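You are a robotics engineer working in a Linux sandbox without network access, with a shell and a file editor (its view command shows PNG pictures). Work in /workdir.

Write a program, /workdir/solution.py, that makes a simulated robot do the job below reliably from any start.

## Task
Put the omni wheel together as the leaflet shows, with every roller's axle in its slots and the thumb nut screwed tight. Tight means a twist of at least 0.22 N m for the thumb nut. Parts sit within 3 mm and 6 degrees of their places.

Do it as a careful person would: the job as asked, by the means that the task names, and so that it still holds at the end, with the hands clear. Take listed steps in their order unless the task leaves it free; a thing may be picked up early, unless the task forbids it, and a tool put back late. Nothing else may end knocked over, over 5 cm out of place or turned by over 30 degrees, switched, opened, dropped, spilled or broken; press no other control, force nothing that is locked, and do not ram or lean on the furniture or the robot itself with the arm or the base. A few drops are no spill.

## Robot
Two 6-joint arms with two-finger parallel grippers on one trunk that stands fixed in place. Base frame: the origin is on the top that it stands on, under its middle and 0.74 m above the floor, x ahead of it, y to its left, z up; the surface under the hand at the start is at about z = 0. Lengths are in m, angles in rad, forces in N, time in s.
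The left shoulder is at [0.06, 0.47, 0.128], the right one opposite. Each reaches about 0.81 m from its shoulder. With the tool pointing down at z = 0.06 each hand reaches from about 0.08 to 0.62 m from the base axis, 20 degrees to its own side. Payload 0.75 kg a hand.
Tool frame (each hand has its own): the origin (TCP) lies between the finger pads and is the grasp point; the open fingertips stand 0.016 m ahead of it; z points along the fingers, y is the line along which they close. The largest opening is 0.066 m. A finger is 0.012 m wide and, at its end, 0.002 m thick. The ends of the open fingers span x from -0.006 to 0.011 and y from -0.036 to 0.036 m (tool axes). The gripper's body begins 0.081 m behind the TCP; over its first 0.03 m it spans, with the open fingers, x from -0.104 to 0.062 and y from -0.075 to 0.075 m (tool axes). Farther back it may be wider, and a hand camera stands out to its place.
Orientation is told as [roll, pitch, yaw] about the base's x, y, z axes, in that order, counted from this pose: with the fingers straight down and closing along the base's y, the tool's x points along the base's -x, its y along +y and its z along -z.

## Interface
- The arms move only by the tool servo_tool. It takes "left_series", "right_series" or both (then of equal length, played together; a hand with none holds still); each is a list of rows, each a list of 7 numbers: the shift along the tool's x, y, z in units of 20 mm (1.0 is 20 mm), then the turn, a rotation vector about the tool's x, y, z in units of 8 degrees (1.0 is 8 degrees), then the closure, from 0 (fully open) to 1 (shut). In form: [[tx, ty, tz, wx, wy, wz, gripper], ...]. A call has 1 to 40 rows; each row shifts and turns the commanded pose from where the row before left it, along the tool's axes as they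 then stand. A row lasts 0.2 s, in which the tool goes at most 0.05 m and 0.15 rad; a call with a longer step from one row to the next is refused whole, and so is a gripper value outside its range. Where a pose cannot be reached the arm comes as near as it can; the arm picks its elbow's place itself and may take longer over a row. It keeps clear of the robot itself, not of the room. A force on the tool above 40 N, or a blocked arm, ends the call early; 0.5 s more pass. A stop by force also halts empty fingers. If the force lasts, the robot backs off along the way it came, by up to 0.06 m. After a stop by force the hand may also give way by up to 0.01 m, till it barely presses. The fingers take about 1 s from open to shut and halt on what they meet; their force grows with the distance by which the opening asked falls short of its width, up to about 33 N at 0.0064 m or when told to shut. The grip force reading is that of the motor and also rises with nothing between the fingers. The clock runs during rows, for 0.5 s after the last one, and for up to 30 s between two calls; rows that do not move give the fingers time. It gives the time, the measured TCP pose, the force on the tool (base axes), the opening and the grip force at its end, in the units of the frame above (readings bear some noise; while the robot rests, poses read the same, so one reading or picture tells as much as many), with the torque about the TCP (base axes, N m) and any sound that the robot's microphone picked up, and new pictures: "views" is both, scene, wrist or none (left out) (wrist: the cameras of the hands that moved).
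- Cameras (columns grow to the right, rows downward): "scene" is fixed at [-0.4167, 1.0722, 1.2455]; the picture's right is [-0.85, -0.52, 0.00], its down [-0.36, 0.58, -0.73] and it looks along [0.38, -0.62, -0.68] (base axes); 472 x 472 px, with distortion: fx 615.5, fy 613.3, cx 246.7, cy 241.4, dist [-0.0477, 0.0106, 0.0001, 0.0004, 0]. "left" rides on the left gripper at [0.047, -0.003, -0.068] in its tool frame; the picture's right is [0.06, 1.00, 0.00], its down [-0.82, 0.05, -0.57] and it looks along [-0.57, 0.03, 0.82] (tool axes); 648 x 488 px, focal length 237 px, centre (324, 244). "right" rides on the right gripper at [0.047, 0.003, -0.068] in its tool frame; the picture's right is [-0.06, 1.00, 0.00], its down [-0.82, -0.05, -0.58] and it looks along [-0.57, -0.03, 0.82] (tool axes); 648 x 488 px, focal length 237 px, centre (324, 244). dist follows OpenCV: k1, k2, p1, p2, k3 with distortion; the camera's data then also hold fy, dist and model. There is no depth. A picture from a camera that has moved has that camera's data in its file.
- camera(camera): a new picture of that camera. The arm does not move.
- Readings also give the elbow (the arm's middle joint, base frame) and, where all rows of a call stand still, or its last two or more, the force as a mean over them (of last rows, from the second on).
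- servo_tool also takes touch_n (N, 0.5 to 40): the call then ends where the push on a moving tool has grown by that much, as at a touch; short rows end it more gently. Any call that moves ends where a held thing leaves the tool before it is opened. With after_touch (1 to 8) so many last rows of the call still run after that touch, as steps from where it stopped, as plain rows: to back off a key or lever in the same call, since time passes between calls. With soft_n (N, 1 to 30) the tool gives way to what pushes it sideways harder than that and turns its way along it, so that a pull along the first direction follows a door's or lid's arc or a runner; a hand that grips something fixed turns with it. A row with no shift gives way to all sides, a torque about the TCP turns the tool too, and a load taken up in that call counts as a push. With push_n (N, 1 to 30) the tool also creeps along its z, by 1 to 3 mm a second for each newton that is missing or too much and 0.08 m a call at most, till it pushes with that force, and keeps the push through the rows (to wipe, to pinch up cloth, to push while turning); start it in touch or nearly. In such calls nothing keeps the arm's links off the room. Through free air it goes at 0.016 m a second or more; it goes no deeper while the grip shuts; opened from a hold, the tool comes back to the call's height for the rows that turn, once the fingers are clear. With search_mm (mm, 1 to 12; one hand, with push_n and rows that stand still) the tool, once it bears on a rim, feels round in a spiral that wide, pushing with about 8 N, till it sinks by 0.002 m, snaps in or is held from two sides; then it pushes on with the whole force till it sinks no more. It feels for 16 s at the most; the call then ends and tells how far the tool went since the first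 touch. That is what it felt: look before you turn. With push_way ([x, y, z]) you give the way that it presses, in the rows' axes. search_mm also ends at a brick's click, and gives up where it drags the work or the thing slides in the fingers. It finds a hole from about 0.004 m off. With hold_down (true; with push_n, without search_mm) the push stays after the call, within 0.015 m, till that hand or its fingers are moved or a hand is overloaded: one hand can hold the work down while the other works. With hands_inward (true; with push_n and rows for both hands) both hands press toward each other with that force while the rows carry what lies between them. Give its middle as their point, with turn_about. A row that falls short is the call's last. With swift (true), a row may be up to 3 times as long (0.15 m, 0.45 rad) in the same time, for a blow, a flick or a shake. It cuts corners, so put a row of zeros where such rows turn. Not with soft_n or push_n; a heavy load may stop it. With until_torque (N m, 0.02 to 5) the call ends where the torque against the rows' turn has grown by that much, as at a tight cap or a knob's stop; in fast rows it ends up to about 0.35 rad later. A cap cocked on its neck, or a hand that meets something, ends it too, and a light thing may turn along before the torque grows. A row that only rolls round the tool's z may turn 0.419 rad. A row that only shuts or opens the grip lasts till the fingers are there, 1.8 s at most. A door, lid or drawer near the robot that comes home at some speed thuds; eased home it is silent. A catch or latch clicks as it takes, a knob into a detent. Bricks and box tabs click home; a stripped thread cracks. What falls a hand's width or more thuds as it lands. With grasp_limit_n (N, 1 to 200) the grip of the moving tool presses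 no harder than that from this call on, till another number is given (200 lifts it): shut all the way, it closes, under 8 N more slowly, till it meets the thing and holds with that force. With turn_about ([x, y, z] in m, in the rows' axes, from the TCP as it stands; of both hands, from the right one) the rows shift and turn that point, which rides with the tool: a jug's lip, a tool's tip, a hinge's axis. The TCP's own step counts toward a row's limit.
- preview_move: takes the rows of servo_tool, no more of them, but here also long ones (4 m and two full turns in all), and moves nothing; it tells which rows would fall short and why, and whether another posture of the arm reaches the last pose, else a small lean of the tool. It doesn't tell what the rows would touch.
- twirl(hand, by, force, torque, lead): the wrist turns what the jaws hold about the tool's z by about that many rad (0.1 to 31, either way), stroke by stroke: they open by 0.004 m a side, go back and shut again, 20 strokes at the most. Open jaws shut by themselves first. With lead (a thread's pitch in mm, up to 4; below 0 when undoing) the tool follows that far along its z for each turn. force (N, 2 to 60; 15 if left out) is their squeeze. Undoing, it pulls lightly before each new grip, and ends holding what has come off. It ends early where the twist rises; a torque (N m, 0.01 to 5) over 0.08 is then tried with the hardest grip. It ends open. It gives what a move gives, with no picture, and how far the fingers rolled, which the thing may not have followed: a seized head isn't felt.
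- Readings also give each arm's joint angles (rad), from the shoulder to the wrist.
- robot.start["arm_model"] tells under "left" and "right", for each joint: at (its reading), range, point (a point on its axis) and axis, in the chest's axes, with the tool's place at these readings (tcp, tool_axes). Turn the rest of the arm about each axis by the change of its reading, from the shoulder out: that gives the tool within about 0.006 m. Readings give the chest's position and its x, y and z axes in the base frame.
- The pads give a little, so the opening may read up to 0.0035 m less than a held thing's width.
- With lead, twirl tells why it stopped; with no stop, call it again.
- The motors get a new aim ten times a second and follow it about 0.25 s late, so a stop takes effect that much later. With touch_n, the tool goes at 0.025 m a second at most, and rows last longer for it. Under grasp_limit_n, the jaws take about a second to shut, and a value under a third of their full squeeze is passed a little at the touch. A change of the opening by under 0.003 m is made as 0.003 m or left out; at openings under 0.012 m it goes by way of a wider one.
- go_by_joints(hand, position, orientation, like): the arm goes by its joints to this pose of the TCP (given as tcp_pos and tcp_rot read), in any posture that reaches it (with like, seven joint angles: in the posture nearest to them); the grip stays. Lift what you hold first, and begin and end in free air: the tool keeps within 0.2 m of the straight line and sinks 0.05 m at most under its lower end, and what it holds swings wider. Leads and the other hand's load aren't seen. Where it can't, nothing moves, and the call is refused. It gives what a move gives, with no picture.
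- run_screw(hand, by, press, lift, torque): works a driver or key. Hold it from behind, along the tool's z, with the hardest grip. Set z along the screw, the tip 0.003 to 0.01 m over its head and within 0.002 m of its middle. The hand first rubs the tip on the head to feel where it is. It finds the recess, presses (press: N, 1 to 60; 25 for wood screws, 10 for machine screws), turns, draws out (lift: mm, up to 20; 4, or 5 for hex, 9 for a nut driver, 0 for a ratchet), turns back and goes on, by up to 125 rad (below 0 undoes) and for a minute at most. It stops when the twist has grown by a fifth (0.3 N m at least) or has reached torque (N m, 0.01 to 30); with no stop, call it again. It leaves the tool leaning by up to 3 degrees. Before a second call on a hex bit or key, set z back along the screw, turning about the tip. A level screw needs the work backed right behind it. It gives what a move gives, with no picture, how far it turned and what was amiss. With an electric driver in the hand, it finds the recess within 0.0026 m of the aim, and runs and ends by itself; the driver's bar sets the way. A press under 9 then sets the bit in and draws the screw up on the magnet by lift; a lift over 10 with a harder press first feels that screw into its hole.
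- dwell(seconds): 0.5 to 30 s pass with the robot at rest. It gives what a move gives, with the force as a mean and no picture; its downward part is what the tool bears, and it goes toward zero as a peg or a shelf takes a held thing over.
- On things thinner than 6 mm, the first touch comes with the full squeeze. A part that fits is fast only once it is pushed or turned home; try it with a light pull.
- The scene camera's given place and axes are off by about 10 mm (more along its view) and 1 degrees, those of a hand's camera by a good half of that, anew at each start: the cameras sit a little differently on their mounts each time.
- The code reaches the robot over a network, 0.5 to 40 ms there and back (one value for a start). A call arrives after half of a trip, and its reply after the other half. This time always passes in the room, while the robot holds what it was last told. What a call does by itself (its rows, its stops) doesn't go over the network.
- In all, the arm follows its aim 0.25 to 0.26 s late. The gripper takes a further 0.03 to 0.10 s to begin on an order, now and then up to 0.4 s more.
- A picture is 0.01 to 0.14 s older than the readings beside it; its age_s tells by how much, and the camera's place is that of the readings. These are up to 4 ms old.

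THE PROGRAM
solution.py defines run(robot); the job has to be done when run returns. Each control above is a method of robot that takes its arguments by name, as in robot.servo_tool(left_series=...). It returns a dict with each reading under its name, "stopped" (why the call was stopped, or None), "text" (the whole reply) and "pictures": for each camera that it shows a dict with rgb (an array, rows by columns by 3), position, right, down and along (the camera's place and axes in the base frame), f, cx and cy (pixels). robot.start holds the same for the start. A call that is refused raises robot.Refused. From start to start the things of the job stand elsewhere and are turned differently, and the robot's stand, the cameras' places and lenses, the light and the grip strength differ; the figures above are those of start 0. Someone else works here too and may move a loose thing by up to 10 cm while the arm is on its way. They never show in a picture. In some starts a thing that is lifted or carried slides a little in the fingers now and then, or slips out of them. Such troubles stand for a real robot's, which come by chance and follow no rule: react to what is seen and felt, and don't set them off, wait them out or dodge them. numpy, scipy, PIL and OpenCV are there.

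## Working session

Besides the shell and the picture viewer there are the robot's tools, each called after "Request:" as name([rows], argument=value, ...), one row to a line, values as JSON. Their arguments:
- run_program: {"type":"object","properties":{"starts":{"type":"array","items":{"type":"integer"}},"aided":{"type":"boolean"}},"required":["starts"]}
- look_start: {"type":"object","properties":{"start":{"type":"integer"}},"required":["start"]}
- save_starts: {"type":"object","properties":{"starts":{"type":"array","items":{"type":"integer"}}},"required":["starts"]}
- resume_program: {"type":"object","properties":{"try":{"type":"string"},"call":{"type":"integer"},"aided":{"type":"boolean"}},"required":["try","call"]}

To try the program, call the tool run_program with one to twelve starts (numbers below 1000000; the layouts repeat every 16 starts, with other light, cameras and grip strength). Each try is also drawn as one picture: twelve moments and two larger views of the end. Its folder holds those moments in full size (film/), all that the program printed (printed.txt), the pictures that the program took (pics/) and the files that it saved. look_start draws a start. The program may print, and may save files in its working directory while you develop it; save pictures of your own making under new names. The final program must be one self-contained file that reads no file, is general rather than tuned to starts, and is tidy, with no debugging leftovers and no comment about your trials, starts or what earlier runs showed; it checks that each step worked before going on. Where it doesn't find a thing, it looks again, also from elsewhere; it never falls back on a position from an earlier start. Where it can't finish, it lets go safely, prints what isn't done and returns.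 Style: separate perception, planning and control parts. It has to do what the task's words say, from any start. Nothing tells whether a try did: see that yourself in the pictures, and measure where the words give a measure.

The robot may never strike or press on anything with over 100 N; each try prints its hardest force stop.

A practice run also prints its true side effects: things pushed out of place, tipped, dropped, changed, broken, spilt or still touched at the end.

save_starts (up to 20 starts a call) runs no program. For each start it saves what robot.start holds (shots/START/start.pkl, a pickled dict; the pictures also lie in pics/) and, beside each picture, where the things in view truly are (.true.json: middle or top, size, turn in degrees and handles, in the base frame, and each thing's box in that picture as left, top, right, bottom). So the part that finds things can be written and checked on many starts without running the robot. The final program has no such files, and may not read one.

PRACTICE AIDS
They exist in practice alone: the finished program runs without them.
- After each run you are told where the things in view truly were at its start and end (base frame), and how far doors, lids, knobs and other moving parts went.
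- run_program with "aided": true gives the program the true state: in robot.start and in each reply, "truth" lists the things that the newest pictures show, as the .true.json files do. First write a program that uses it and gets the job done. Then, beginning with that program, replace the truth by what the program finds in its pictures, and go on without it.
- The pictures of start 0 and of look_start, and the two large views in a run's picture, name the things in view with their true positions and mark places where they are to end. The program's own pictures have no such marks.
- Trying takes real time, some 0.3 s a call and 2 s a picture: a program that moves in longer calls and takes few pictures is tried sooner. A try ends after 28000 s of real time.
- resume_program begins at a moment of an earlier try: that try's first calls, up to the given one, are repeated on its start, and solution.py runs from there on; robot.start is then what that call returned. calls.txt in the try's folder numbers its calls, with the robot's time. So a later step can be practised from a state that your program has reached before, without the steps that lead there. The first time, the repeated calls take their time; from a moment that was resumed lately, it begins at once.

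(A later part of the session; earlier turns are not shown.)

```bash
cd /workdir; cat src/a_geometry.py src/b_parts.py
```

```text
"""Assembles the omni wheel: hub, five rollers, blue plate, five rollers, black plate, thumb nut.

Lengths are in millimetres and angles in radians, except where the robot is called.
A pose is a 4x4 matrix; a twist is a rotation vector followed by a shift, in the pose's own axes.
"""
from dataclasses import dataclass, field
from functools import cached_property, partial
from itertools import product

import cv2
import numpy as np
from scipy.optimize import linear_sum_assignment
from scipy.spatial import ConvexHull
from scipy.spatial.transform import Rotation

cv2.setNumThreads(1)
DEG = np.pi / 180
UP = np.array([0.0, 0.0, 1.0])
SIDES = ("left", "right")


class Setback(Exception):
    """A step did not work; it may be tried again."""


# ======================================================================================
# Geometry
# ======================================================================================

def turn(axis, angle):
    """Poses that turn about coordinate axis 0, 1 or 2; the angle may be an array."""
    angle = np.asarray(angle, float)
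    out = np.tile(np.eye(4), angle.shape + (1, 1))
    i, j = (axis + 1) % 3, (axis + 2) % 3
    out[..., i, i] = out[..., j, j] = np.cos(angle)
    out[..., j, i] = np.sin(angle)
    out[..., i, j] = -np.sin(angle)
    return out


def shift(x=0.0, y=0.0, z=0.0):
    out = np.eye(4)
    out[:3, 3] = x, y, z
    return out


def pose_of(axes, place):
    out = shift(*place)
    out[:3, :3] = axes
    return out


def inverse(pose):
    return np.linalg.inv(pose)


def carry(pose, points):
    """Points (n x 3) taken through one pose or a stack of poses."""
    return np.asarray(points, float) @ np.swapaxes(pose[..., :3, :3], -1, -2) + pose[..., None, :3, 3]


def twisted(twist):
    return pose_of(Rotation.from_rotvec(twist[:3]).as_matrix(), twist[3:])


def twist_between(start, end):
    step = inverse(start) @ end
    return np.concatenate([Rotation.from_matrix(step[..., :3, :3]).as_rotvec(), step[..., :3, 3]], -1)


def unit(vectors):
    return vectors / (np.linalg.norm(vectors, axis=-1, keepdims=True) + 1e-12)


def wrap(angle, period=2 * np.pi):
    return (angle + period / 2) % period - period / 2


def heading(vector):
    return np.arctan2(vector[1], vector[0])


def apart(a, b):
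    """Level distance between two poses."""
    return float(np.linalg.norm(a[:2, 3] - b[:2, 3]))


def slant(pose):
    """Angle between a pose's z axis and the vertical."""
    return float(np.arccos(np.clip(pose[2, 2], -1, 1)))


# ======================================================================================
# Arm kinematics; joints are waist, shoulder, elbow, forearm roll, wrist pitch, wrist roll
# ======================================================================================

UPPER_ARM = (59.55, 0.0, 300.0)
FOREARM = 300.0
HAND = 199.7
JOINT_LOW = np.array([-2.9, -1.7, 0.3, -2.9, 0.35, -2.85])
JOINT_HIGH = np.array([2.9, 1.17, 3.0, 2.9, 2.12, 2.85])
TOOL_ON_WRIST = shift(HAND) @ turn(1, np.pi / 2)
TOOL_DOWN = turn(1, np.pi)


def link_poses(shoulder, joints):
    """Poses of elbow, wrist and tool."""
    q = np.moveaxis(np.asarray(joints, float), -1, 0)
    elbow = shift(*shoulder) @ turn(2, q[0]) @ turn(1, q[1]) @ shift(*UPPER_ARM) @ turn(1, q[2] - np.pi / 2)
    wrist = elbow @ shift(FOREARM)
    return elbow, wrist, wrist @ turn(0, q[3]) @ turn(1, q[4]) @ turn(0, q[5]) @ TOOL_ON_WRIST


def tool_pose(shoulder, joints):
    return link_poses(shoulder, joints)[2]


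def joints_for(shoulder, tool):
    """Elbow-up joint angles for one tool pose or a stack; NaN where it is out of reach."""
    wrist = tool @ inverse(TOOL_ON_WRIST)
    x, y, z = np.moveaxis(wrist[..., :3, 3] - shoulder, -1, 0)
    span, upper = np.sqrt(x * x + y * y + z * z), np.linalg.norm(UPPER_ARM)
    with np.errstate(invalid="ignore"):
        at_shoulder = np.arccos((upper ** 2 + span ** 2 - FOREARM ** 2) / (2 * upper * span))
        at_wrist = np.arccos((FOREARM ** 2 + span ** 2 - upper ** 2) / (2 * FOREARM * span))
    waist, rise = np.arctan2(y, x), np.arcsin(z / span)
    lift = np.arctan2(UPPER_ARM[2], UPPER_ARM[0]) - rise - at_shoulder
    dip = at_wrist - rise
    rest = turn(1, -dip) @ turn(2, -waist) @ wrist
    return np.stack([waist, lift, dip - lift + np.pi / 2,
                     np.arctan2(rest[..., 1, 0], -rest[..., 2, 0]),
                     np.arccos(np.clip(rest[..., 0, 0], -1, 1)),
                     np.arctan2(rest[..., 0, 1], rest[..., 0, 2])], -1)


def joint_slack(joints):
    """Least distance of any joint from its limits; negative beyond them or out of reach."""
    return np.nan_to_num(np.minimum(joints - JOINT_LOW, JOINT_HIGH - joints).min(-1), nan=-1.0)


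def gravity_load(joints):
    """The torques (N m) with which the arm's own weight pulls on its joints."""
    q = np.moveaxis(np.asarray(joints, float), -1, 0)
    dip = q[1] + q[2] - np.pi / 2
    wrist = 0.9 * (np.cos(dip) * np.cos(q[4]) * np.cos(q[3]) - np.sin(dip) * np.sin(q[4]))
    roll = 0.9 * -np.cos(dip) * np.sin(q[4]) * np.sin(q[3])
    hand = 0.9 * (np.cos(dip) * np.cos(q[4]) - np.sin(dip) * np.sin(q[4]) * np.cos(q[3]))
    elbow = hand + 4.0 * np.cos(dip)
    lift = elbow + 6.4 * np.sin(q[1] + np.arctan2(UPPER_ARM[0], UPPER_ARM[2]))
    return np.stack([0 * lift, lift, elbow, roll, wrist, 0 * lift], -1)


# ======================================================================================
# Models of the parts; each has its own axis as z, and a star has a pocket on its x axis
# ======================================================================================

STEP = 72 * DEG                    # from one pocket to the next
RIM, CORE = 64.0, 25.0
SPOKE_HALF, POCKET_HALF = 6.4, 18.6
SLOT_RADIUS, SLOT_HALF, SLOT_END, SLOT_DEPTH = 52.0, 2.83, 25.1, 5.4
BARREL, BARREL_END, BARREL_HALF, FILLET = 14.0, 11.55, 18.0, 1.95
AXLE, AXLE_HALF = 2.4, 24.5
HUB_TOP, POST_RADIUS, POST_TOP, STUD_TOP = 18.25, 7.95, 71.15, 84.1
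BLUE_STEP, BLUE_TOP, BLUE_BOSS = 11.2, 29.55, 40.65
BLACK_TOP, BLACK_BOSS = 11.3, 23.4
BORE = 8.2
NUT_RADIUS, NUT_COLLAR, NUT_TOP = 17.0, 4.0, 14.0
LEAFLET_HALF, LEAFLET_DEPTH, LEAFLET_HEIGHT = 210.0, 193.0, 265.0
HOLDER_SEAT = 21.0                 # height of a roller's axis in its holder
SLOTTED_TOP = {"hub": HUB_TOP, "blue": BLUE_TOP}
HEIGHT = {"hub": HUB_TOP, "blue": BLUE_BOSS, "black": BLACK_BOSS, "nut": NUT_TOP}
ON_HUB = {"hub": np.eye(4), "blue": shift(z=HUB_TOP) @ turn(2, STEP / 2),
          "black": shift(z=HUB_TOP + BLUE_TOP) @ turn(2, STEP / 2), "nut": shift(z=POST_TOP)}
LYING = turn(1, np.pi / 2)         # from a roller's site, whose x is along the axle and whose z is up


def seat(name, pocket):
    """A roller's site in a slotted star's own axes; its y points to the post."""
    return turn(2, pocket * STEP) @ shift(SLOT_RADIUS, 0, SLOTTED_TOP[name] - SLOT_DEPTH + AXLE) @ turn(2, np.pi / 2)


def site_of(roller):
    axle = roller[:3, 2]
    across = unit(np.cross(UP, axle))
    return pose_of(np.c_[axle, across, np.cross(axle, across)], roller[:3, 3])


def stroke(start, end, count):
    """Points and directions along a straight edge, short of its corners."""
    start, end = np.array(start, float), np.array(end, float)
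    margin = min(0.25, 0.8 / np.linalg.norm(end - start))
    share = margin + (1 - 2 * margin) * (np.arange(count) + 0.5) / count
    return np.c_[start + np.outer(share, end - start), np.tile(unit(end - start), (count, 1))]


def ring(radius, z, count, start=0.0, end=2 * np.pi):
    """Points and directions along a level arc."""
    a = start + (end - start) * (np.arange(count) + 0.5) / count
    return np.c_[radius * np.cos(a), radius * np.sin(a), np.full(count, z), -np.sin(a), np.cos(a), 0 * a]


def prism(outline, low, high):
    return np.array([[x, y, z] for x, y in outline for z in (low, high)], float)


def polygon(radius, corners):
    a = np.arange(corners) * 2 * np.pi / corners
    return radius * np.c_[np.cos(a), np.sin(a)]


class Shape:
    """A rigid part: sharp edges, round flanks (rows of z, radius, slope) and convex blocks."""

    orange = False

    def __init__(self, edges, blocks, flanks=()):
        self.edges = np.vstack(edges)
        self.flanks = np.vstack([np.empty((0, 3)), *flanks])
        faces = [np.unique(ConvexHull(block).equations.round(5), axis=0) for block in blocks]
        self.faces = np.vstack(faces)
        self.first_face = np.cumsum([0] + [len(f) for f in faces[:-1]])

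    def contour(self, eye):
        """Edge points and directions, with the outlines of the round flanks as seen from the eye."""
        z, radius, slope = self.flanks.T
        swing = np.arccos(np.clip((radius + slope * (eye[2] - z)) / max(np.hypot(*eye[:2]), 1e-6), -1, 1))
        rows = [self.edges]
        for a in (heading(eye) + swing, heading(eye) - swing):
            c, s = np.cos(a), np.sin(a)
            rows.append(np.c_[radius * c, radius * s, z, slope * c, slope * s, np.ones_like(z)])
        rows = np.vstack(rows)
        return rows[:, :3], rows[:, 3:]

    def hides(self, points, eye, grow):
        """Which points lie behind the part, grown by a margin, as seen from the eye."""
        here = points @ self.faces[:, :3].T + self.faces[:, 3] - grow
        there = self.faces[:, :3] @ eye + self.faces[:, 3] - grow
        with np.errstate(divide="ignore", invalid="ignore"):
            crossing = here / (here - there)
        enter = np.where(here > 0, np.where(there > 0, np.inf, crossing), 0.0)
        leave = np.where((here <= 0) & (there > 0), crossing, 1.0)
        return (np.maximum.reduceat(enter, self.first_face, 1)
                < np.minimum.reduceat(leave, self.first_face, 1)).any(1)


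def flank(radius, low, high, count):
    return np.c_[np.linspace(low, high, count), np.full(count, radius), np.zeros(count)]


def star(low, high, slotted, twist=0.0):
    """Edges and blocks of a five-spoked star."""
    along = np.array([np.cos(STEP / 2), np.sin(STEP / 2)])
    across = np.array([along[1], -along[0]]) * SPOKE_HALF
    root = along * np.sqrt(CORE ** 2 - SPOKE_HALF ** 2) + across
    neck = along * (POCKET_HALF - across[1]) / along[1] + across
    tip = np.array([np.sqrt(RIM ** 2 - POCKET_HALF ** 2), POCKET_HALF])
    half = [stroke([*tip, low], [*tip, high], 3)]
    for z in (low, high):
        half += [ring(CORE, z, 2, 0, heading(root)), stroke([*root, z], [*neck, z], 5),
                 ring(RIM, z, 7, heading(tip) + 0.01, STEP / 2)]
        if slotted and z == high:
            inner, outer = SLOT_RADIUS - SLOT_HALF, SLOT_RADIUS + SLOT_HALF
            path = [neck, (inner, POCKET_HALF), (inner, SLOT_END), (outer, SLOT_END), (outer, POCKET_HALF), tip]
            half += [stroke([*a, z], [*b, z], n) for a, b, n in zip(path, path[1:], (5, 2, 2, 2, 3))]
        else:
            half.append(stroke([*neck, z], [*tip, z], 8))
    half = np.vstack(half)
    sector = np.vstack([half, half * [1, -1, 1, 1, -1, 1]])
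    side = np.array([neck, tip, ring(RIM, 0, 1, heading(tip), STEP / 2)[0, :2], along * RIM])
    head = np.vstack([side, 2 * np.outer(side @ along, along) - side])
    stem = [across, -across, neck, neck - 2 * across]
    edges, blocks = [], [prism(polygon(CORE, 15), low, high)]
    for k in range(5):
        spin = turn(2, twist + k * STEP)
        edges.append(np.c_[carry(spin, sector[:, :3]), carry(spin, sector[:, 3:])])
        blocks += [carry(spin, prism(outline, low, high)) for outline in (head, stem)]
    return edges, blocks


def hub_shape():
    edges, blocks = star(0, HUB_TOP, True)
    edges += [ring(POST_RADIUS, HUB_TOP, 14), ring(5.46, POST_TOP, 10), ring(3.0, STUD_TOP, 8)]
    blocks += [prism(polygon(POST_RADIUS, 12), HUB_TOP, 67.8), prism(polygon(3.9, 8), 67.8, 82.5)]
    return Shape(edges, blocks, [flank(POST_RADIUS, HUB_TOP + 3, 65, 14), flank(3.9, 73, 81, 4)])


def bossed(edges, blocks, radius, low, high):
    edges = edges + [ring(radius, low, 24), ring(radius, high, 28), ring(BORE, high, 16)]
    return Shape(edges, blocks + [prism(polygon(radius, 18), low, high)], [flank(radius, low + 2, high - 2, 3)])


def blue_shape():
    lower, upper = star(0, BLUE_STEP, False, STEP / 2), star(BLUE_STEP, BLUE_TOP, True)
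    return bossed(lower[0] + upper[0], lower[1] + upper[1], 15.0, BLUE_TOP, BLUE_BOSS)


class RollerShape(Shape):
    """An orange barrel with rounded rims on an axle; only the barrel's outline is looked for."""

    orange = True

    def __init__(self):
        bulge = (BARREL - BARREL_END) / BARREL_HALF ** 2
        z = np.linspace(-1, 1, 28) * (BARREL_HALF - FILLET)
        flanks = [np.c_[z, BARREL - bulge * z ** 2, -2 * bulge * z]]
        barrel = np.vstack([prism(polygon(BARREL - bulge * h ** 2 - 0.5 * (h > 15), 14), -h, h)
                            for h in (BARREL_HALF - 0.4, 10.0, 3.0)])
        super().__init__([np.empty((0, 6))], [barrel, prism(polygon(AXLE, 6), -AXLE_HALF, AXLE_HALF)], flanks)
        self.rims = np.vstack([ring(BARREL_END - 0.75 * FILLET, end * (BARREL_HALF - FILLET), 36) for end in (-1, 1)])

    def contour(self, eye):
        points, directions = super().contour(eye)
        centres, tangents = self.rims[:, :3], self.rims[:, 3:]
        normals = unit(np.cross(tangents, centres - eye))
        normals *= np.sign(normals[:, 2:] * centres[:, 2:])
        outline = ((normals * unit(centres * [1, 1, 0])).sum(1) > -0.1) & (np.abs(normals[:, 2]) > 0.3)
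        return np.vstack([points, centres + FILLET * normals]), np.vstack([directions, tangents * outline[:, None]])


def nut_shape():
    corners = polygon(NUT_RADIUS, 12)
    edges = [stroke([*corners[k - 1], z], [*corners[k], z], 4) for k in range(12) for z in (NUT_COLLAR, NUT_TOP)]
    edges += [stroke([*c, NUT_COLLAR], [*c, NUT_TOP], 3) for c in corners] + [ring(4.2, NUT_TOP, 14)]
    return Shape(edges, [prism(corners, NUT_COLLAR, NUT_TOP)])


def leaflet_shape():
    """The leaflet stands like a tent; its origin is the middle of its front foot and x points behind it."""
    left, right = ([(0, y, 0), (LEAFLET_DEPTH / 2, y, LEAFLET_HEIGHT), (LEAFLET_DEPTH, y, 0)]
                   for y in (LEAFLET_HALF, -LEAFLET_HALF))
    edges = [stroke(left[0], right[0], 60), stroke(*left[:2], 30), stroke(*right[:2], 30)]
    return Shape(edges, [np.array(left + right)])


SHAPES = {"leaflet": leaflet_shape(), "hub": hub_shape(), "blue": blue_shape(),
          "black": bossed(*star(0, BLACK_TOP, False), 21.0, BLACK_TOP, BLACK_BOSS),
          "roller": RollerShape(), "nut": nut_shape()}

# One finger in the tool's axes, with y counted outward from the inner face of its tip.
FINGER_TIP = 16.0
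FINGER_EDGES = np.vstack([stroke((-2.5, 0, 16), (-24.3, 6.05, -45), 30), stroke((7.6, 0, 16), (-2.5, 0, 16), 6),
                          stroke((7.6, 1.43, 16), (15.7, 19.8, -25), 30)])
FINGER_BLOCKS = (
    np.array([[-2.5, 0, 16], [7.6, 0, 16], [7.6, 1.4, 16], [-2.5, 1.4, 16],
              [-17.2, 4.1, -25], [15.7, 4.1, -25], [15.7, 19.8, -25], [-17.2, 19.8, -25]]),
    np.array([[-17.2, 4.1, -25], [15.7, 4.1, -25], [15.7, 19.8, -25], [-17.2, 19.8, -25],
              [24, 28, -36], [24, 5, -36], [26, 36, -55], [-32, 36, -66], [-32, 8, -66], [26, 8, -55]]))


def on_both_fingers(points, opening):
    moved = np.asarray(points, float) + [0, opening / 2, 0]
    return moved, moved * [1, -1, 1]
```

```bash
cd /workdir; cat src/c_perception.py
```

```text
# ======================================================================================
# Perception: one picture at a time
# ======================================================================================

WORK_AREA = (-80.0, 660.0, -600.0, 600.0)       # x from, x to, y from, y to
MAP_CELL = 3.0


def sample(image, pixels):
    """Interpolated values of an image at pixel positions of any shape."""
    flat = pixels.reshape(-1, 2).astype(np.float32)
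    grid = np.resize(flat, (-(-len(flat) // 1024), 1024, 2))
    values = cv2.remap(image, grid, None, cv2.INTER_LINEAR, borderMode=cv2.BORDER_CONSTANT)
    return values.reshape(-1, *image.shape[2:])[:len(flat)].reshape(pixels.shape[:-1] + image.shape[2:])


@dataclass
class Fit:
    pose: np.ndarray            # of the part in the camera's axes
    certainty: np.ndarray       # inverse covariance of its twist
    support: float              # share of its visible edge points that lie on an edge of the picture
    count: int                  # how many do


class View:
    """A picture of a hand's camera, with the arm's state when it was taken."""

    def __init__(self, picture, joints, opening, eye, blocked=()):
        self.rgb, self.focal = picture["rgb"], picture["f"]
        self.centre = np.array([picture["cx"], picture["cy"]]) - 0.5
        self.joints, self.opening, self.eye = joints, opening, eye
        self.blocked = blocked      # further convex blocks, in the tool's axes, that are in the way

    @property
    def pose(self):
        return self.eye.pose(self.joints)

    def project(self, points):
        return points[..., :2] / np.maximum(points[..., 2:], 3.0) * self.focal + self.centre

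    def pixels_of(self, points):
        """Where points of the base frame show."""
        return self.project(carry(inverse(self.pose), points))

    def point_at(self, pixel, height):
        """Where a pixel's ray meets a level plane."""
        pose = self.pose
        ray = pose[:3, :3] @ np.r_[(pixel - self.centre) / self.focal, 1]
        return pose[:3, 3] + ray * (height - pose[2, 3]) / min(ray[2], -1e-3)

    @cached_property
    def clear(self):
        """1 where the hand does not block the sight."""
        mask = np.ones(self.rgb.shape[:2], np.uint8)
        fingers = [block for part in FINGER_BLOCKS for block in on_both_fingers(part, self.opening)]
        for block in (*fingers, *self.blocked):
            corners = self.project(carry(inverse(self.eye.mount), block))
            cv2.fillConvexPoly(mask, cv2.convexHull(np.round(corners).astype(np.int32)), 0)
        return cv2.erode(mask, np.ones((7, 7)), borderValue=0).astype(np.float32)

    @cached_property
    def image(self):
        """The picture, smoothed a little and brought to a common brightness."""
        level = np.percentile(self.rgb[:190:4, ::4, 1], 60)
        return cv2.GaussianBlur(self.rgb.astype(np.float32), (0, 0), 0.6) * np.float32(130 / max(level, 30))

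    @cached_property
    def tint(self):
        """Logarithms of red over green and of blue over green."""
        logs = np.log(cv2.GaussianBlur(self.rgb.astype(np.float32), (0, 0), 1.0) + 4)
        return logs[..., ::2] - logs[..., 1:2]

    def coloured(self, name):
        """1 where the picture has the table's colour, or one that differs from it as a part's does."""
        red, blue = np.moveaxis(self.tint - self.eye.table_tint, -1, 0)
        if name == "table":
            mask = np.hypot(red, blue) < 0.19
        elif name == "orange":
            mask = (red > 0.72) & (blue < -0.3)
        else:
            mask = (blue > 0.45) & (blue - red > 0.5)
        return mask.astype(np.float32)

    @cached_property
    def orangeness(self):
        red, blue = np.moveaxis(self.tint - self.eye.table_tint, -1, 0)
        return (np.clip((red - 0.55) / 0.35, 0, 1) * np.clip((-blue - 0.1) / 0.3, 0, 1)).astype(np.float32)

    def orange_step(self, pixels, normals):
        """How much more orange the picture is just inside an outline than just outside."""
        return sample(self.orangeness, pixels - 2 * normals) - sample(self.orangeness, pixels + 2 * normals)

    @cached_property
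    def grain(self):
        """Edge direction of every pixel, as a vector of twice its angle; weak edges are short."""
        gx, gy = (cv2.Sobel(self.image, -1, *order) / 8 for order in ((1, 0), (0, 1)))
        xx, yy, xy = (gx * gx).sum(2), (gy * gy).sum(2), (gx * gy).sum(2)
        return cv2.GaussianBlur(np.dstack([xx - yy, 2 * xy]) / (xx + yy + 80)[..., None], (0, 0), 1.3)

    def normals(self, pose, points, directions):
        """Pixels of edge points, the edges' outward normals, and the pixels that a millimetre of edge takes."""
        pixels = self.project(carry(pose, points))
        along = self.project(carry(pose, points + directions)) - pixels
        normals = unit(along)[..., ::-1] * [-1, 1]
        inward = ((pixels - self.project(pose[:3, 3])) * normals).sum(1) < 0
        return pixels, np.where(inward[:, None], -normals, normals), np.linalg.norm(along, axis=-1)

    def visible(self, shape, pose, cover=(), masked=True):
        """Which of a part's contour points show. The cover lists other shapes with their poses."""
        eye = inverse(pose)[:3, 3]
        points, directions = shape.contour(eye)
        pixels, _, length = self.normals(pose, points, directions)
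        seen = (pixels > 4).all(1) & (pixels < np.array(self.rgb.shape[1::-1]) - 5).all(1)
        seen &= length * carry(pose, points)[:, 2] / self.focal > 0.2
        if masked:
            seen &= sample(self.clear, pixels) > 0.5
        for other, where, grow in [(shape, pose, -0.3)] + [(*item, 1.0) for item in cover]:
            if seen.any():
                local = inverse(where)
                seen[seen] = ~other.hides(carry(local @ pose, points[seen]), local[:3, 3], grow)
        return seen

    def nearest_edges(self, pixels, normals, reach, orange):
        """Offset along each normal to the likeliest edge, or outline of something orange, and its strength."""
        offsets = np.arange(-1, 1.001, 1 / (2 * np.ceil(2.2 * reach + 1))) * np.ceil(2.2 * reach + 1)
        line = pixels[:, None] + normals[:, None] * offsets[:, None]
        beside = normals[:, None, ::-1] * [-1, 1]
        profile = sum(sample(self.image, line + k * beside) for k in (-1, 0, 1)) / 3
        slope = np.linalg.norm(profile[:, 2:] - profile[:, :-2], axis=2)
        before, here, after = slope[:, :-2], slope[:, 1:-1], slope[:, 2:]
        peak = (here > before) & (here >= after)
        place = offsets[2:-2] + peak * 0.25 * (before - after) / np.minimum(before - 2 * here + after, -1e-6)
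        if orange:
            here = np.minimum(here, 40) * np.clip(2 * self.orange_step(line[:, 2:-2], normals[:, None]) - 0.4, 0, 1)
        best = np.arange(len(pixels)), (here * peak * np.exp(-0.5 * (place / reach) ** 2)).argmax(1)
        return place[best], (here * peak)[best]

    def fit(self, shape, start, spread, cover=(), masked=True, reaches=(3, 2, 1.3, 1, 1)):
        """Moves a part's pose until its edges lie on the picture's. The spread bounds it around the start."""
        pose, prior = start, np.diag(1 / np.asarray(spread, float) ** 2)
        for stage, reach in enumerate(reaches):
            if stage % 2 == 0:
                seen = self.visible(shape, pose, cover, masked)
            if seen.sum() < 12:
                return Fit(pose, np.zeros((6, 6)), 0.0, 0)
            points, directions = (part[seen] for part in shape.contour(inverse(pose)[:3, 3]))
            pixels, normals, _ = self.normals(pose, points, directions)
            offsets, strength = self.nearest_edges(pixels, normals, reach, shape.orange)
            targets = pixels + normals * offsets[:, None]
            trust = (strength > 5) * strength ** 2 / (strength ** 2 + 15 ** 2)
            for _ in range(3):
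                placed = carry(pose, points)
                miss = ((targets - self.project(placed)) * normals).sum(1)
                depth = np.maximum(placed[:, 2:], 3.0)
                pull = np.c_[normals, -(normals * placed[:, :2] / depth).sum(1)] * self.focal / depth @ pose[:3, :3]
                rows = np.c_[np.cross(points, pull), pull]
                weight = trust / (1 + (miss / (0.5 * reach)) ** 2) / 0.7 ** 2
                certainty = rows.T @ (rows * weight[:, None])
                pose = pose @ twisted(np.linalg.solve(
                    certainty + prior, rows.T @ (weight * miss) + prior @ twist_between(pose, start)))
        agree = (strength > 5) & (np.abs(miss) < np.maximum(0.6, (0.45 if shape.orange else 0.25) * self.focal / depth[:, 0]))
        return Fit(pose, certainty, float(agree.mean()), int(agree.sum()))

    def search(self, shape, poses, shifts, cover=()):
        """The pose whose edges agree best with the picture, of the given ones moved by each of the shifts."""
        best, best_score = poses[0], -np.inf
        for pose in poses:
            seen = np.flatnonzero(self.visible(shape, pose, cover))
            if len(seen) < 12:
                continue
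            points, directions = (part[seen[::1 + len(seen) // 130]] for part in shape.contour(inverse(pose)[:3, 3]))
            normals, pixels = self.normals(pose, points, directions)[1], self.project(carry(pose, points) + shifts[:, None])
            if shape.orange:
                score = self.orange_step(pixels, normals).sum(1) / (len(points) + 15)
            else:
                nx, ny = normals.T
                score = (sample(self.grain, pixels) * np.c_[nx * nx - ny * ny, 2 * nx * ny]).sum((1, 2)) / (len(points) + 15)
            if score.max() > best_score:
                best, best_score = shift(*shifts[score.argmax()]) @ pose, score.max()
        return best

    def shifts_around(self, pose, sideways, deep):
        """A grid of shifts across and along the line of sight to a pose, in steps of about two pixels."""
        sight, distance = unit(pose[:3, 3]), np.linalg.norm(pose[:3, 3])
        right = unit(np.cross([0, 1, 0], sight))
        step = max(2.2 * pose[2, 3] / self.focal, sideways / 9)
        across = np.arange(-np.ceil(sideways / step), np.ceil(sideways / step) + 1) * step
        along = np.linspace(-deep, deep, 1 + 2 * int(deep / (0.03 * distance) + 0.5)) * (deep > 0.015 * distance)
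        return np.array(list(product(across, across, along))) @ np.array([right, np.cross(sight, right), sight])

    def from_above(self, mask, height):
        """A mask of the picture as a map of the work area on a level plane; rows are y, columns x."""
        x0, x1, y0, y1 = WORK_AREA
        plane = np.array([[MAP_CELL, 0, x0], [0, MAP_CELL, y0], [0, 0, height], [0, 0, 1]])
        lens = np.array([[self.focal, 0, self.centre[0]], [0, self.focal, self.centre[1]], [0, 0, 1]])
        mapping = lens @ (inverse(self.pose) @ plane)[:3]
        size = int((x1 - x0) / MAP_CELL), int((y1 - y0) / MAP_CELL)
        depth = mapping[2, 0] * np.arange(size[0]) + mapping[2, 1] * np.arange(size[1])[:, None] + mapping[2, 2]
        flags = cv2.INTER_LINEAR | cv2.WARP_INVERSE_MAP
        return cv2.warpPerspective(mask, mapping, size, flags=flags) * (depth > 20).astype(np.float32)

    def outline_mask(self, points):
        """1 within the outline of these points of the base frame."""
        mask = np.zeros(self.rgb.shape[:2], np.float32)
        corners = np.clip(self.pixels_of(points), -2e4, 2e4)
        return cv2.fillConvexPoly(mask, cv2.convexHull(np.round(corners).astype(np.int32)), 1.0)


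def find_mount(views):
    """The camera's true pose on its hand, from the open fingers in several pictures."""
    first, told = views[0], views[0].eye.mount
    mean = np.mean([view.rgb for view in views], 0)
    blend = View({"rgb": mean, "f": first.focal, "cx": first.centre[0] + 0.5, "cy": first.centre[1] + 0.5},
                 first.joints, first.opening, first.eye)
    points = np.vstack(on_both_fingers(FINGER_EDGES[:, :3], first.opening))
    directions = np.vstack(on_both_fingers(FINGER_EDGES[:, 3:], 0))
    along = blend.project(carry(inverse(told), points + directions)) - blend.project(carry(inverse(told), points))
    normals = unit(along)[:, ::-1] * [-1, 1] * np.r_[np.ones(36), -np.ones(30), -np.ones(36), np.ones(30)][:, None]
    grey = np.sqrt(cv2.GaussianBlur(mean.mean(2).astype(np.float32), (0, 0), 0.8) * 255)
    slope = np.dstack([cv2.Sobel(grey, -1, 1, 0), cv2.Sobel(grey, -1, 0, 1)]) / 8
    slope = cv2.GaussianBlur(slope / (np.linalg.norm(slope, axis=2, keepdims=True) + 6), (0, 0), 2.5)
    across = np.arange(-15, 15.1, 1.25)
    shifts = np.array(list(product(across, across, np.arange(-27, 27.1, 1.8))))
    pixels = blend.project(carry(inverse(told), points[::3]).astype(np.float32) + shifts[:, None].astype(np.float32))
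    start = shift(*shifts[(sample(slope, pixels) * normals[::3]).sum((1, 2)).argmax()]) @ inverse(told)
    fingers = Shape([np.c_[points, directions]], [prism(polygon(1, 3), 0, 1)])
    found = blend.fit(fingers, start, [0.02] * 3 + [10] * 3, masked=False, reaches=(5, 4, 3, 2, 1.5, 1, 1))
    return inverse(found.pose) if found.support > 0.5 else told


def find_table_tint(views):
    """The commonest tint on the middle of the table."""
    grid = np.array(list(product(np.arange(100, 400, 6.0), np.arange(-350, 350, 6.0), [0])))
    tints = np.vstack([sample(view.tint, pixels)[sample(view.clear, pixels) > 0.5]
                       for view in views for pixels in [view.pixels_of(grid)]])
    middle = np.median(tints, 0)
    for _ in range(3):
        middle = np.median(tints[np.linalg.norm(tints - middle, axis=1) < 0.2], 0)
    return middle


def match_pattern(wanted, known, patterns, least=0.55):
    """Places on a map where a pattern of +1 (wanted) and -1 (not wanted) fits: (score, x, y, pattern)."""
    signed = (2 * wanted - 1) * known
    scores = []
    for pattern in patterns:
        weight = pattern / np.where(pattern > 0, 2 * (pattern > 0).sum(), 2 * (pattern < 0).sum())
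        weight = weight.astype(np.float32)
        seen = cv2.filter2D(known, -1, np.abs(weight), borderType=cv2.BORDER_CONSTANT)
        scores.append(cv2.filter2D(signed, -1, weight, borderType=cv2.BORDER_CONSTANT) / np.maximum(seen, 0.8))
    best = np.max(scores, 0)
    smooth = cv2.GaussianBlur(best, (0, 0), 1.0) + best
    peaks = np.argwhere((best > least) & (smooth == cv2.dilate(smooth, np.ones((15, 15)))))
    return sorted(((float(best[r, c]), WORK_AREA[0] + c * MAP_CELL, WORK_AREA[2] + r * MAP_CELL,
                    int(np.argmax([s[r, c] for s in scores]))) for r, c in peaks), reverse=True)


def polar_grid(radius):
    steps = np.arange(-np.ceil(radius / MAP_CELL), np.ceil(radius / MAP_CELL) + 1) * MAP_CELL
    x, y = np.meshgrid(steps, steps)
    return np.hypot(x, y), np.arctan2(y, x)


def star_pattern(yaw):
    radius, angle = polar_grid(84)
    from_pocket = np.abs(wrap(angle - yaw, STEP))
    in_pocket = (radius * np.sin(from_pocket) < POCKET_HALF - 6) & (radius > CORE + 10)
    on_head = (radius * np.sin(from_pocket) > POCKET_HALF + 1) & (radius < RIM - 2)
    return (on_head | ((radius < CORE - 2) & (radius > 9))) * 1.0 - (in_pocket & (radius < 76)) - (
        (radius > 76) & (radius < 80))


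def disc_pattern(inner, outer, clear_from, clear_to):
    radius = polar_grid(clear_to)[0]
    return ((radius >= inner) & (radius < outer)) * 1.0 - ((radius > clear_from) & (radius < clear_to))


def propose(view, name, base, ignore):
    """Likely poses of a star or of the nut that stands at the given height, best first."""
    if name == "blue":
        wanted = np.maximum(view.coloured("blue"), view.coloured("orange"))
        height, patterns = 20, [disc_pattern(10, 60, 74, 84)]
    elif name == "nut":
        wanted = 1 - np.maximum(view.coloured("table"), view.coloured("orange"))
        height, patterns = 9, [disc_pattern(5, 15, 25, 33)]
    else:
        wanted = 1 - np.max([view.coloured(colour) for colour in ("table", "orange", "blue")], 0)
        height, patterns = 10, [star_pattern(k * STEP / 6) for k in range(6)]
    known = view.from_above(view.clear * (1 - ignore), base + height)
    peaks = match_pattern(view.from_above(wanted, base + height), known, patterns, 0.45)
    return [shift(x, y, base) @ turn(2, k * STEP / 6) for _, x, y, k in peaks]


def orange_spots(view, ignore):
    """Middles of orange spots that are about as large as a roller and wholly in sight."""
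    mask = cv2.morphologyEx((view.coloured("orange") * (1 - ignore)).astype(np.uint8), cv2.MORPH_OPEN, np.ones((3, 3)))
    count, _, stats, middles = cv2.connectedComponentsWithStats(mask)
    camera, spots = view.pose, []
    for k in range(1, count):
        point = view.point_at(middles[k], HOLDER_SEAT)
        sight = camera[:3, :3].T @ (point - camera[:3, 3])
        area = stats[k, cv2.CC_STAT_AREA] * sight[2] ** 3 / np.linalg.norm(sight) / view.focal ** 2
        inside = WORK_AREA[0] < point[0] < WORK_AREA[1] and WORK_AREA[2] < point[1] < WORK_AREA[3]
        if inside and 400 < area < 1500 and sample(view.clear, middles[k]) > 0.5:
            spots.append(middles[k])
    return spots


def orange_share(view, roller, cover=()):
    """How much of the open sight to a roller, given in the camera's axes, is orange."""
    points = carry(roller, [(x, y, z) for x, y in polygon(7, 4) for z in (-12, -6, 0, 6, 12)])
    towards = points - unit(points) * BARREL
    seen = sample(view.clear, view.project(points)) > 0.5
    for shape, pose in cover:
        seen &= ~shape.hides(carry(inverse(pose), towards), inverse(pose)[:3, 3], 0.0)
    return float(sample(view.coloured("orange"), view.project(points[seen])).mean()) if seen.sum() > 3 else 0.0


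def find_leaflet(views):
    """The leaflet's pose: the table must end along its foot and go on beside it."""
    lean = LEAFLET_DEPTH / 2 / LEAFLET_HEIGHT
    across = np.linspace(-1, 1, 12) * (LEAFLET_HALF - 12)
    board = [(lean * z, y, z) for y in across for z in (8, 30, 90)]
    table = [(x, y, 0) for y in across for x in (-12, -28)]
    table += [(x, side * (LEAFLET_HALF + gap), 0) for side in (-1, 1) for gap in (10, 28) for x in (-5, 0, 5)]
    points, sign = np.array(board + table), np.r_[-np.ones(len(board)) * 0.7, np.ones(len(table))]
    maps = [(2 * view.coloured("table") - 1) * view.clear for view in views]
    best, size = np.array([480.0, 0.0, 0.0]), np.array([160.0, 240.0, 36 * DEG])
    for _ in range(4):
        trials = best + size * np.array(list(product(*(np.linspace(-1, 1, n) for n in (17, 13, 13)))))
        poses = turn(2, trials[:, 2])
        poses[:, :2, 3] = trials[:, :2]
        placed = carry(poses, points)
        score = sum(sample(signed, view.pixels_of(placed)) @ sign for view, signed in zip(views, maps))
        best, size = trials[score.argmax()], size / 2.5
    return shift(*best[:2]) @ turn(2, best[2])
```

```bash
cd /workdir; cat src/e_planning.py
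```

```text
# ======================================================================================
# Planning
# ======================================================================================

PAD_MIDDLE = 2.0                   # where the finger pads lie along the tool's x
HOPELESS = 20.0                    # stands for the cost of what no arm can do
MIDDLE = shift(265.0, 0.0)         # both arms work well around here
OPENINGS = {"roller": 44.0, "hub": 40.0, "blue": 52.0, "black": 64.0, "nut": 56.0}
HEADROOM = {"roller": 40.0, "hub": 45.0, "blue": 80.0, "black": 55.0, "nut": 32.0}
STROKE, SHORT_STROKE = 270 * DEG, 90 * DEG      # of the wrist on the nut: alone, and beside the other hand
BODY_BOXES = np.array([[(-25, -75, -106), (25, 75, -79)],            # opposite corners of: the rail
                       [(20, -12, -96), (62, 12, -72)],              # the camera
                       [(-106, -26, -145), (-24, 26, -94)],          # the box across from it
                       [(-42, -42, -235), (42, 42, -106)]], float)   # the wrist
BODY = np.array([point for box in BODY_BOXES
                 for point in product(*(np.linspace(low, high, 2 + int((high - low) / 45)) for low, high in box.T))])
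FINGER = np.array([(x, y, z) for z, y, span in (
    (16, 1.4, (-2.5, 7.6)), (2, 7.7, (-7.5, 10.4)), (-12, 14, (-12.5, 13)),
    (-25, 19.8, (-17.2, 15.7)), (-40, 29, (-23, 24)), (-58, 36, (-32, 26))) for x in np.linspace(*span, 3)])
OUTLINES = {"roller": prism(polygon(BARREL, 6), -AXLE_HALF, AXLE_HALF), "nut": prism(polygon(NUT_RADIUS, 6), 0, 14),
            **{name: np.vstack([prism(polygon(radius, 12), 0, 20) for radius in (RIM, 44, 22)]) for name in STARS}}


def grips(name):
    """Tool poses, in a part's own axes, in which it can be held, and how much each is disliked."""
    if name == "roller":
        tilts = np.array([0, -14, 14, -28, 28]) * DEG
        return inverse(LYING) @ turn(1, tilts) @ TOOL_DOWN @ shift(-PAD_MIDDLE, 0, -8), 1.2 * tilts ** 2
    spins = [15 * DEG] if name == "nut" else np.arange(4) * STEP / 4
    spins, tilts = np.array(list(product(spins, np.array([0, -10, 10, -20, 20]) * DEG))).T
    grasp = turn(2, spins) @ turn(1, tilts) @ TOOL_DOWN @ shift(-PAD_MIDDLE * (name != "nut"), 0, -FINGER_TIP)
    grasp[:, 2, 3] += {"hub": 60.0, "blue": BLUE_TOP, "black": BLACK_TOP, "nut": 2.5}[name] + 2 + 5 * np.abs(tilts)
    return grasp, 6 * tilts ** 2


def like_poses(name, pose, fitted):
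    """Poses of a part that look the same as this one (a site, for a roller), and how much each is disliked."""
    if name != "roller":
        count = 12 if name == "nut" else 5
        return pose @ turn(2, np.arange(count) * 2 * np.pi / count), np.zeros(count)
    leans = np.array([12, 20, 28] if fitted else [0, -12, 12, -24, 24]) * DEG
    leaning = pose @ turn(0, leans)
    return np.concatenate([leaning, leaning @ turn(2, np.pi)]) @ LYING, np.tile(0.8 * leans ** 2, 2)


def brace_approach(tools):
    return shift(z=8) @ tools @ shift(z=-35)


def gap_to(points, pillars):
    """Least distance of each set of points (... x n x 3) from the pillars."""
    level = np.hypot(points[..., :1] - pillars[:, 0], points[..., 1:2] - pillars[:, 1]) - pillars[:, 2]
    return np.maximum(level, points[..., 2:] - pillars[:, 3]).min((-1, -2), initial=500.0)


def gap_between(tools, others):
    """Least distance between the bodies of hands in these poses."""
    def one_way(pose):
        points = carry(pose, BODY)[..., None, :]
        outside = np.maximum(np.maximum(BODY_BOXES[:, 0] - points, points - BODY_BOXES[:, 1]), 0)
        return np.linalg.norm(outside, axis=-1).min((-1, -2))

    return np.minimum(one_way(inverse(others) @ tools), one_way(inverse(tools) @ others))


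@dataclass
class Transfer:
    """One arm's way to carry a part: its pose where it lies, where it goes, and the tool's pose on it."""
    name: str
    side: str
    source: np.ndarray
    target: np.ndarray
    grip: np.ndarray
    cost: float


class Planner:
    """Plans in the world as it is now, or as it would be with the wheel elsewhere."""

    def __init__(self, world, eyes, wheel=None):
        self.world, self.eyes = world, eyes
        self.wheel = world.wheel if wheel is None else wheel
        self.pillars = world.pillars(self.wheel)

    # ---- room

    def gap_to_leaflet(self, points):
        faces = SHAPES["leaflet"].faces
        return (carry(inverse(self.world.leaflet), points) @ faces[:, :3].T + faces[:, 3]).max(-1).min(-1)

    def body_room(self, tools):
        points = carry(tools, BODY)
        return np.minimum.reduce([gap_to(points, self.pillars + [0, 0, 8, 0]),
                                  self.gap_to_leaflet(points), points[..., 2].min(-1)])

    def finger_room(self, tools, opening, pillars, load=None):
        held = [carry(load.pose, OUTLINES[load.name])] if load else []
        points = carry(tools, np.vstack([*on_both_fingers(FINGER, opening), *held]))
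        return np.minimum(gap_to(points, pillars), self.gap_to_leaflet(points))

    def free_spots(self, name):
        """Places on the table, well apart, where a part has room; the best first."""
        pillars = self.world.pillars(None) if name == "hub" else self.pillars
        spots = np.array(list(product(np.arange(110, 420, 10.0), np.arange(-300, 301, 10.0), [0.0])))
        room = np.minimum(gap_to(spots[:, None], pillars), self.gap_to_leaflet(spots[:, None]) - 50)
        room -= RIM if name in STARS else 25
        chosen = []
        for k in np.argsort(np.linalg.norm(spots - MIDDLE[:3, 3], axis=1) - 3 * np.minimum(room, 25)):
            if room[k] > 10 and len(chosen) < 30 and all(np.linalg.norm(spots[k] - other) > 28 for other in chosen):
                chosen.append(spots[k])
        return [shift(*spot[:2], BARREL * (name == "roller")) for spot in chosen]

    # ---- grasps

    def strain(self, side, tools, name, place):
        """How awkward these tool poses are for working on a part at a place; infinite if they won't do."""
        pillars = self.world.pillars(self.wheel, holders=name != "roller")
        pillars = pillars[np.hypot(*(pillars[:, :2] - place[:2, 3]).T) > pillars[:, 2] - 2]
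        slack = joint_slack(self.eyes[side].joints(np.array([tools, shift(z=HEADROOM[name]) @ tools]))).min(0)
        cost, able = np.full(slack.shape, np.inf), slack > 0.03
        if able.any():
            body = self.body_room(tools[able])
            fingers = self.finger_room(tools[able], OPENINGS[name], pillars)
            awkward = 1.5 * np.exp(-slack[able] / 0.25) + 3 * np.exp(-body / 12) + 0.5 * np.exp(-fingers / 3)
            cost[able] = np.where((body > 5) & (fingers > 0), awkward, np.inf)
        return cost

    def options(self, side, name, pose, fitted=False, grip=None):
        """Like poses of a part, and for each grip (rows) and pose: the cost of working there, the wrist's roll."""
        poses, dislike = like_poses(name, pose, fitted)
        tools = poses[None] @ (GRIPS[name][0] if grip is None else grip[None])[:, None]
        cost = self.strain(side, tools, name, pose) + dislike
        if fitted and name == "nut":
            cost[1:] = np.inf
        return poses, cost, np.nan_to_num(self.eyes[side].joints(tools)[..., 5])

    def ends(self, name, pose, fitted=False):
        return {side: self.options(side, name, pose, fitted) for side in SIDES}

    @staticmethod
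    def join(name, source, target):
        """The least awkward transfer between two ends."""
        ways, (choices, dislike) = [], GRIPS[name]
        for side in SIDES:
            (sources, picking, roll_from), (targets, placing, roll_to) = source[side], target[side]
            cost = (picking[:, :, None] + placing[:, None] + dislike[:, None, None]
                    + 0.03 * np.abs(roll_from[:, :, None] - roll_to[:, None]))
            grip, first, second = np.unravel_index(cost.argmin(), cost.shape)
            ways.append(Transfer(name, side, sources[first], targets[second], choices[grip], min(cost.min(), HOPELESS)))
        return min(ways, key=lambda way: way.cost)

    def fitting(self, name):
        """The transfer of a plate or the nut onto the wheel."""
        return self.join(name, self.ends(name, self.world.pose(name)), self.ends(name, self.wheel @ ON_HUB[name], True))

    def roller_shares(self):
        """Shares out the loose rollers among the empty pockets: (star, pocket, transfer) for each."""
        pockets = [(name, k) for name, filled in self.world.filled.items() for k in range(5) if k not in filled]
        if not pockets or not self.world.rollers:
            return []
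        sources = [self.ends("roller", site) for site in self.world.rollers]
        targets = [self.ends("roller", self.wheel @ ON_HUB[name] @ seat(name, k), True) for name, k in pockets]
        ways = [[self.join("roller", source, target) for target in targets] for source in sources]
        costs = np.array([[way.cost for way in row] for row in ways]) * [1 + 0.2 * (name == self.world.top) for name, _ in pockets]
        later = [2 * HOPELESS * (name != self.world.top) for name, _ in pockets]
        return [(*pockets[p], ways[r][p]) for r, p in zip(*linear_sum_assignment(costs + later))]

    def relay(self, name, source, target):
        """The transfer to a free spot from which a part can go on to its target."""
        first, last = self.ends(name, source), self.ends(name, target, True)
        legs = [(self.join(name, first, spot), self.join(name, spot, last))
                for spot in (self.ends(name, pose) for pose in self.free_spots(name))]
        legs = [pair for pair in legs if max(pair[0].cost, pair[1].cost) < HOPELESS]
        return min(legs, key=lambda pair: pair[0].cost + pair[1].cost)[0] if legs else None

    def outlook(self):
        """How awkward the rest of the job is."""
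        total = sum(way.cost * (1 + 0.5 * (name == self.world.top)) for name, _, way in self.roller_shares())
        for name in ("blue", "black", "nut"):
            if name not in self.world.stack:
                placing = min(cost.min() for _, cost, _ in self.ends(name, self.wheel @ ON_HUB[name], True).values())
                direct = self.fitting(name).cost if self.world.knows(name) else HOPELESS
                total += min(direct, 2 + placing) * (3 if name == "nut" else 1)
        return total

    def better_stand(self, gain):
        """The transfer of the wheel to where the rest of the job is easier by the given gain, or None."""
        stands = [shift(*spot[:2, 3]) @ turn(2, heading(self.wheel[:, 0]) + k * STEP / 4)
                  for spot in self.free_spots("hub")[:8] + [self.wheel] for k in range(4)]
        here, least, best = self.ends("hub", self.wheel), self.outlook() - gain, None
        for stand in stands:
            there = Planner(self.world, self.eyes, stand)
            way = self.join("hub", here, there.ends("hub", stand))
            turned = way.target @ inverse(way.source) @ self.wheel
            if way.cost < HOPELESS and (cost := Planner(self.world, self.eyes, turned).outlook()) < least:
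                least, best = cost, way
        return best

    def destination(self, side, joints, load, pose, fitted=False):
        """Of the poses like the given one, that to which this arm best takes what it holds, and its cost."""
        poses, cost, roll = self.options(side, load.name, pose, fitted, inverse(load.pose))
        cost = cost[0] + 0.03 * np.abs(roll[0] - joints[5])
        return poses[cost.argmin()], min(cost.min(), HOPELESS)

    def turner(self):
        """The side that best turns the nut on the stud."""
        ends = self.ends("nut", self.wheel @ ON_HUB["nut"], True)
        return min(SIDES, key=lambda side: ends[side][1].min())

    def brace(self, side, turner):
        """A pose in which one hand presses on the black plate, and the wrist roll at which the other,
        the turner, can start short strokes on the nut beside it; None if there is none."""
        heads = self.wheel @ ON_HUB["black"] @ turn(2, (np.arange(5) + 0.5) * STEP) @ shift(54, 0, BLACK_TOP)
        swing, lean, roll = np.array(list(product(range(-45, 46, 15), (50, 55, 60), (-90, -30, 0, 30, 90)))).T * DEG
        manners = turn(2, swing) @ turn(1, lean) @ TOOL_DOWN @ shift(2, 0, -FINGER_TIP) @ turn(2, roll)
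        tools = (heads[:, None] @ manners).reshape(-1, 4, 4)
        slack = joint_slack(self.eyes[side].joints(np.array([tools, brace_approach(tools)]))).min(0)
        room = np.minimum(self.body_room(tools), self.body_room(brace_approach(tools)))
        cost = 1.5 * np.exp(-slack / 0.25) + 3 * np.exp(-room / 12) + np.tile(0.3 * swing ** 2 + 4 * (lean - lean.min()), 5)
        able = [k for k in np.argsort(cost)[:80] if slack[k] > 0.03 and room[k] > 5]
        joints = np.tile(self.eyes[turner].joints(self.wheel @ ON_HUB["nut"] @ GRIPS["nut"][0][0]), (21, 1))
        joints[:, 5] = np.arange(-150, 151, 15) * DEG
        turners, width = self.eyes[turner].tool(joints), int(round(SHORT_STROKE / (15 * DEG))) + 3
        choices = []
        for k in able:
            gaps = np.minimum(gap_between(tools[k], turners), self.body_room(turners))
            for first in range(len(joints) - width + 1):
                if (gap := gaps[first:first + width].min()) > 8:
                    choices.append((cost[k] + 4 * np.exp(-gap / 15), k, joints[first + 1, 5], gap))
        if not choices:
            return None
        note("brace", np.round(min(choices), 2), slack[min(choices)[1]], room[min(choices)[1]], np.round([x[min(choices)[1] % len(swing)] / DEG for x in (swing, lean, roll)]))
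        _, k, start, _ = min(choices)
        return tools[k], start

    # ---- ways

    def line(self, side, tools):
        """Joint angles along straight lines through these tool poses, or None if they leave the arm's reach."""
        way = [tools[0]]
        for start, end in zip(tools, tools[1:]):
            swing = Rotation.from_matrix(start[:3, :3].T @ end[:3, :3]).as_rotvec()
            step = end[:3, 3] - start[:3, 3]
            for share in np.linspace(0, 1, 2 + int(np.linalg.norm(step) / 15 + np.linalg.norm(swing) / 0.15))[1:]:
                way.append(shift(*share * step) @ start @ twisted(np.r_[share * swing, 0, 0, 0]))
        joints = self.eyes[side].joints(np.array(way))
        return joints if joint_slack(joints).min() > -0.06 else None

    def rise(self, side, joints, level):
        """Joint angles up to a level, straight up or, near the end of the reach, drawing back."""
        tool = self.eyes[side].tool(joints)
        height = max(level - tool[2, 3], 0)
        back = unit(self.eyes[side].shoulder - tool[:3, 3]) * [1, 1, 0]
        ways = (self.line(side, [tool, shift(*height * (UP + share * back)) @ tool]) for share in (0, 0.5, 1))
        return next((way for way in ways if way is not None), None)

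    def route(self, side, joints, goal, opening, load=None):
        """Joint angles along a way to a tool pose that keeps off everything, or None."""
        eye, best, least = self.eyes[side], None, np.inf
        if joint_slack(eye.joints(goal)) < -0.03:
            return None
        for level in (0, 100, 140, 190, 250):
            up, down = self.rise(side, joints, level), self.rise(side, eye.joints(goal), level)
            if up is None or down is None:
                continue
            for detour in (0, -70, 70, -150):
                middle = eye.joints(shift(detour, 0, 0.2 * abs(detour)) @ eye.tool((up[-1] + down[-1]) / 2))
                if joint_slack(middle) < -0.06:
                    continue
                path = np.vstack([up[:-1], np.linspace(up[-1], middle, 14)[:-1],
                                  np.linspace(middle, down[-1], 14), down[-2::-1]])
                tools = eye.tool(path)
                room = np.minimum(self.body_room(tools), self.finger_room(tools, opening, self.pillars, load))
                gone = np.r_[0, np.cumsum(np.linalg.norm(np.diff(tools[:, :2, 3], axis=0), axis=1))]
                wanted = np.minimum(25, np.minimum(room[0] + gone / 2, room[-1] + (gone[-1] - gone) / 2))
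                cost = np.linalg.norm(np.diff(tools[:, :3, 3], axis=0), axis=1).sum() + 60 * np.max(wanted - room)
                if cost < least and np.all(room > np.minimum(wanted - 6, 6)):
                    best, least = path, cost
        return best


GRIPS = {name: grips(name) for name in OPENINGS}
```

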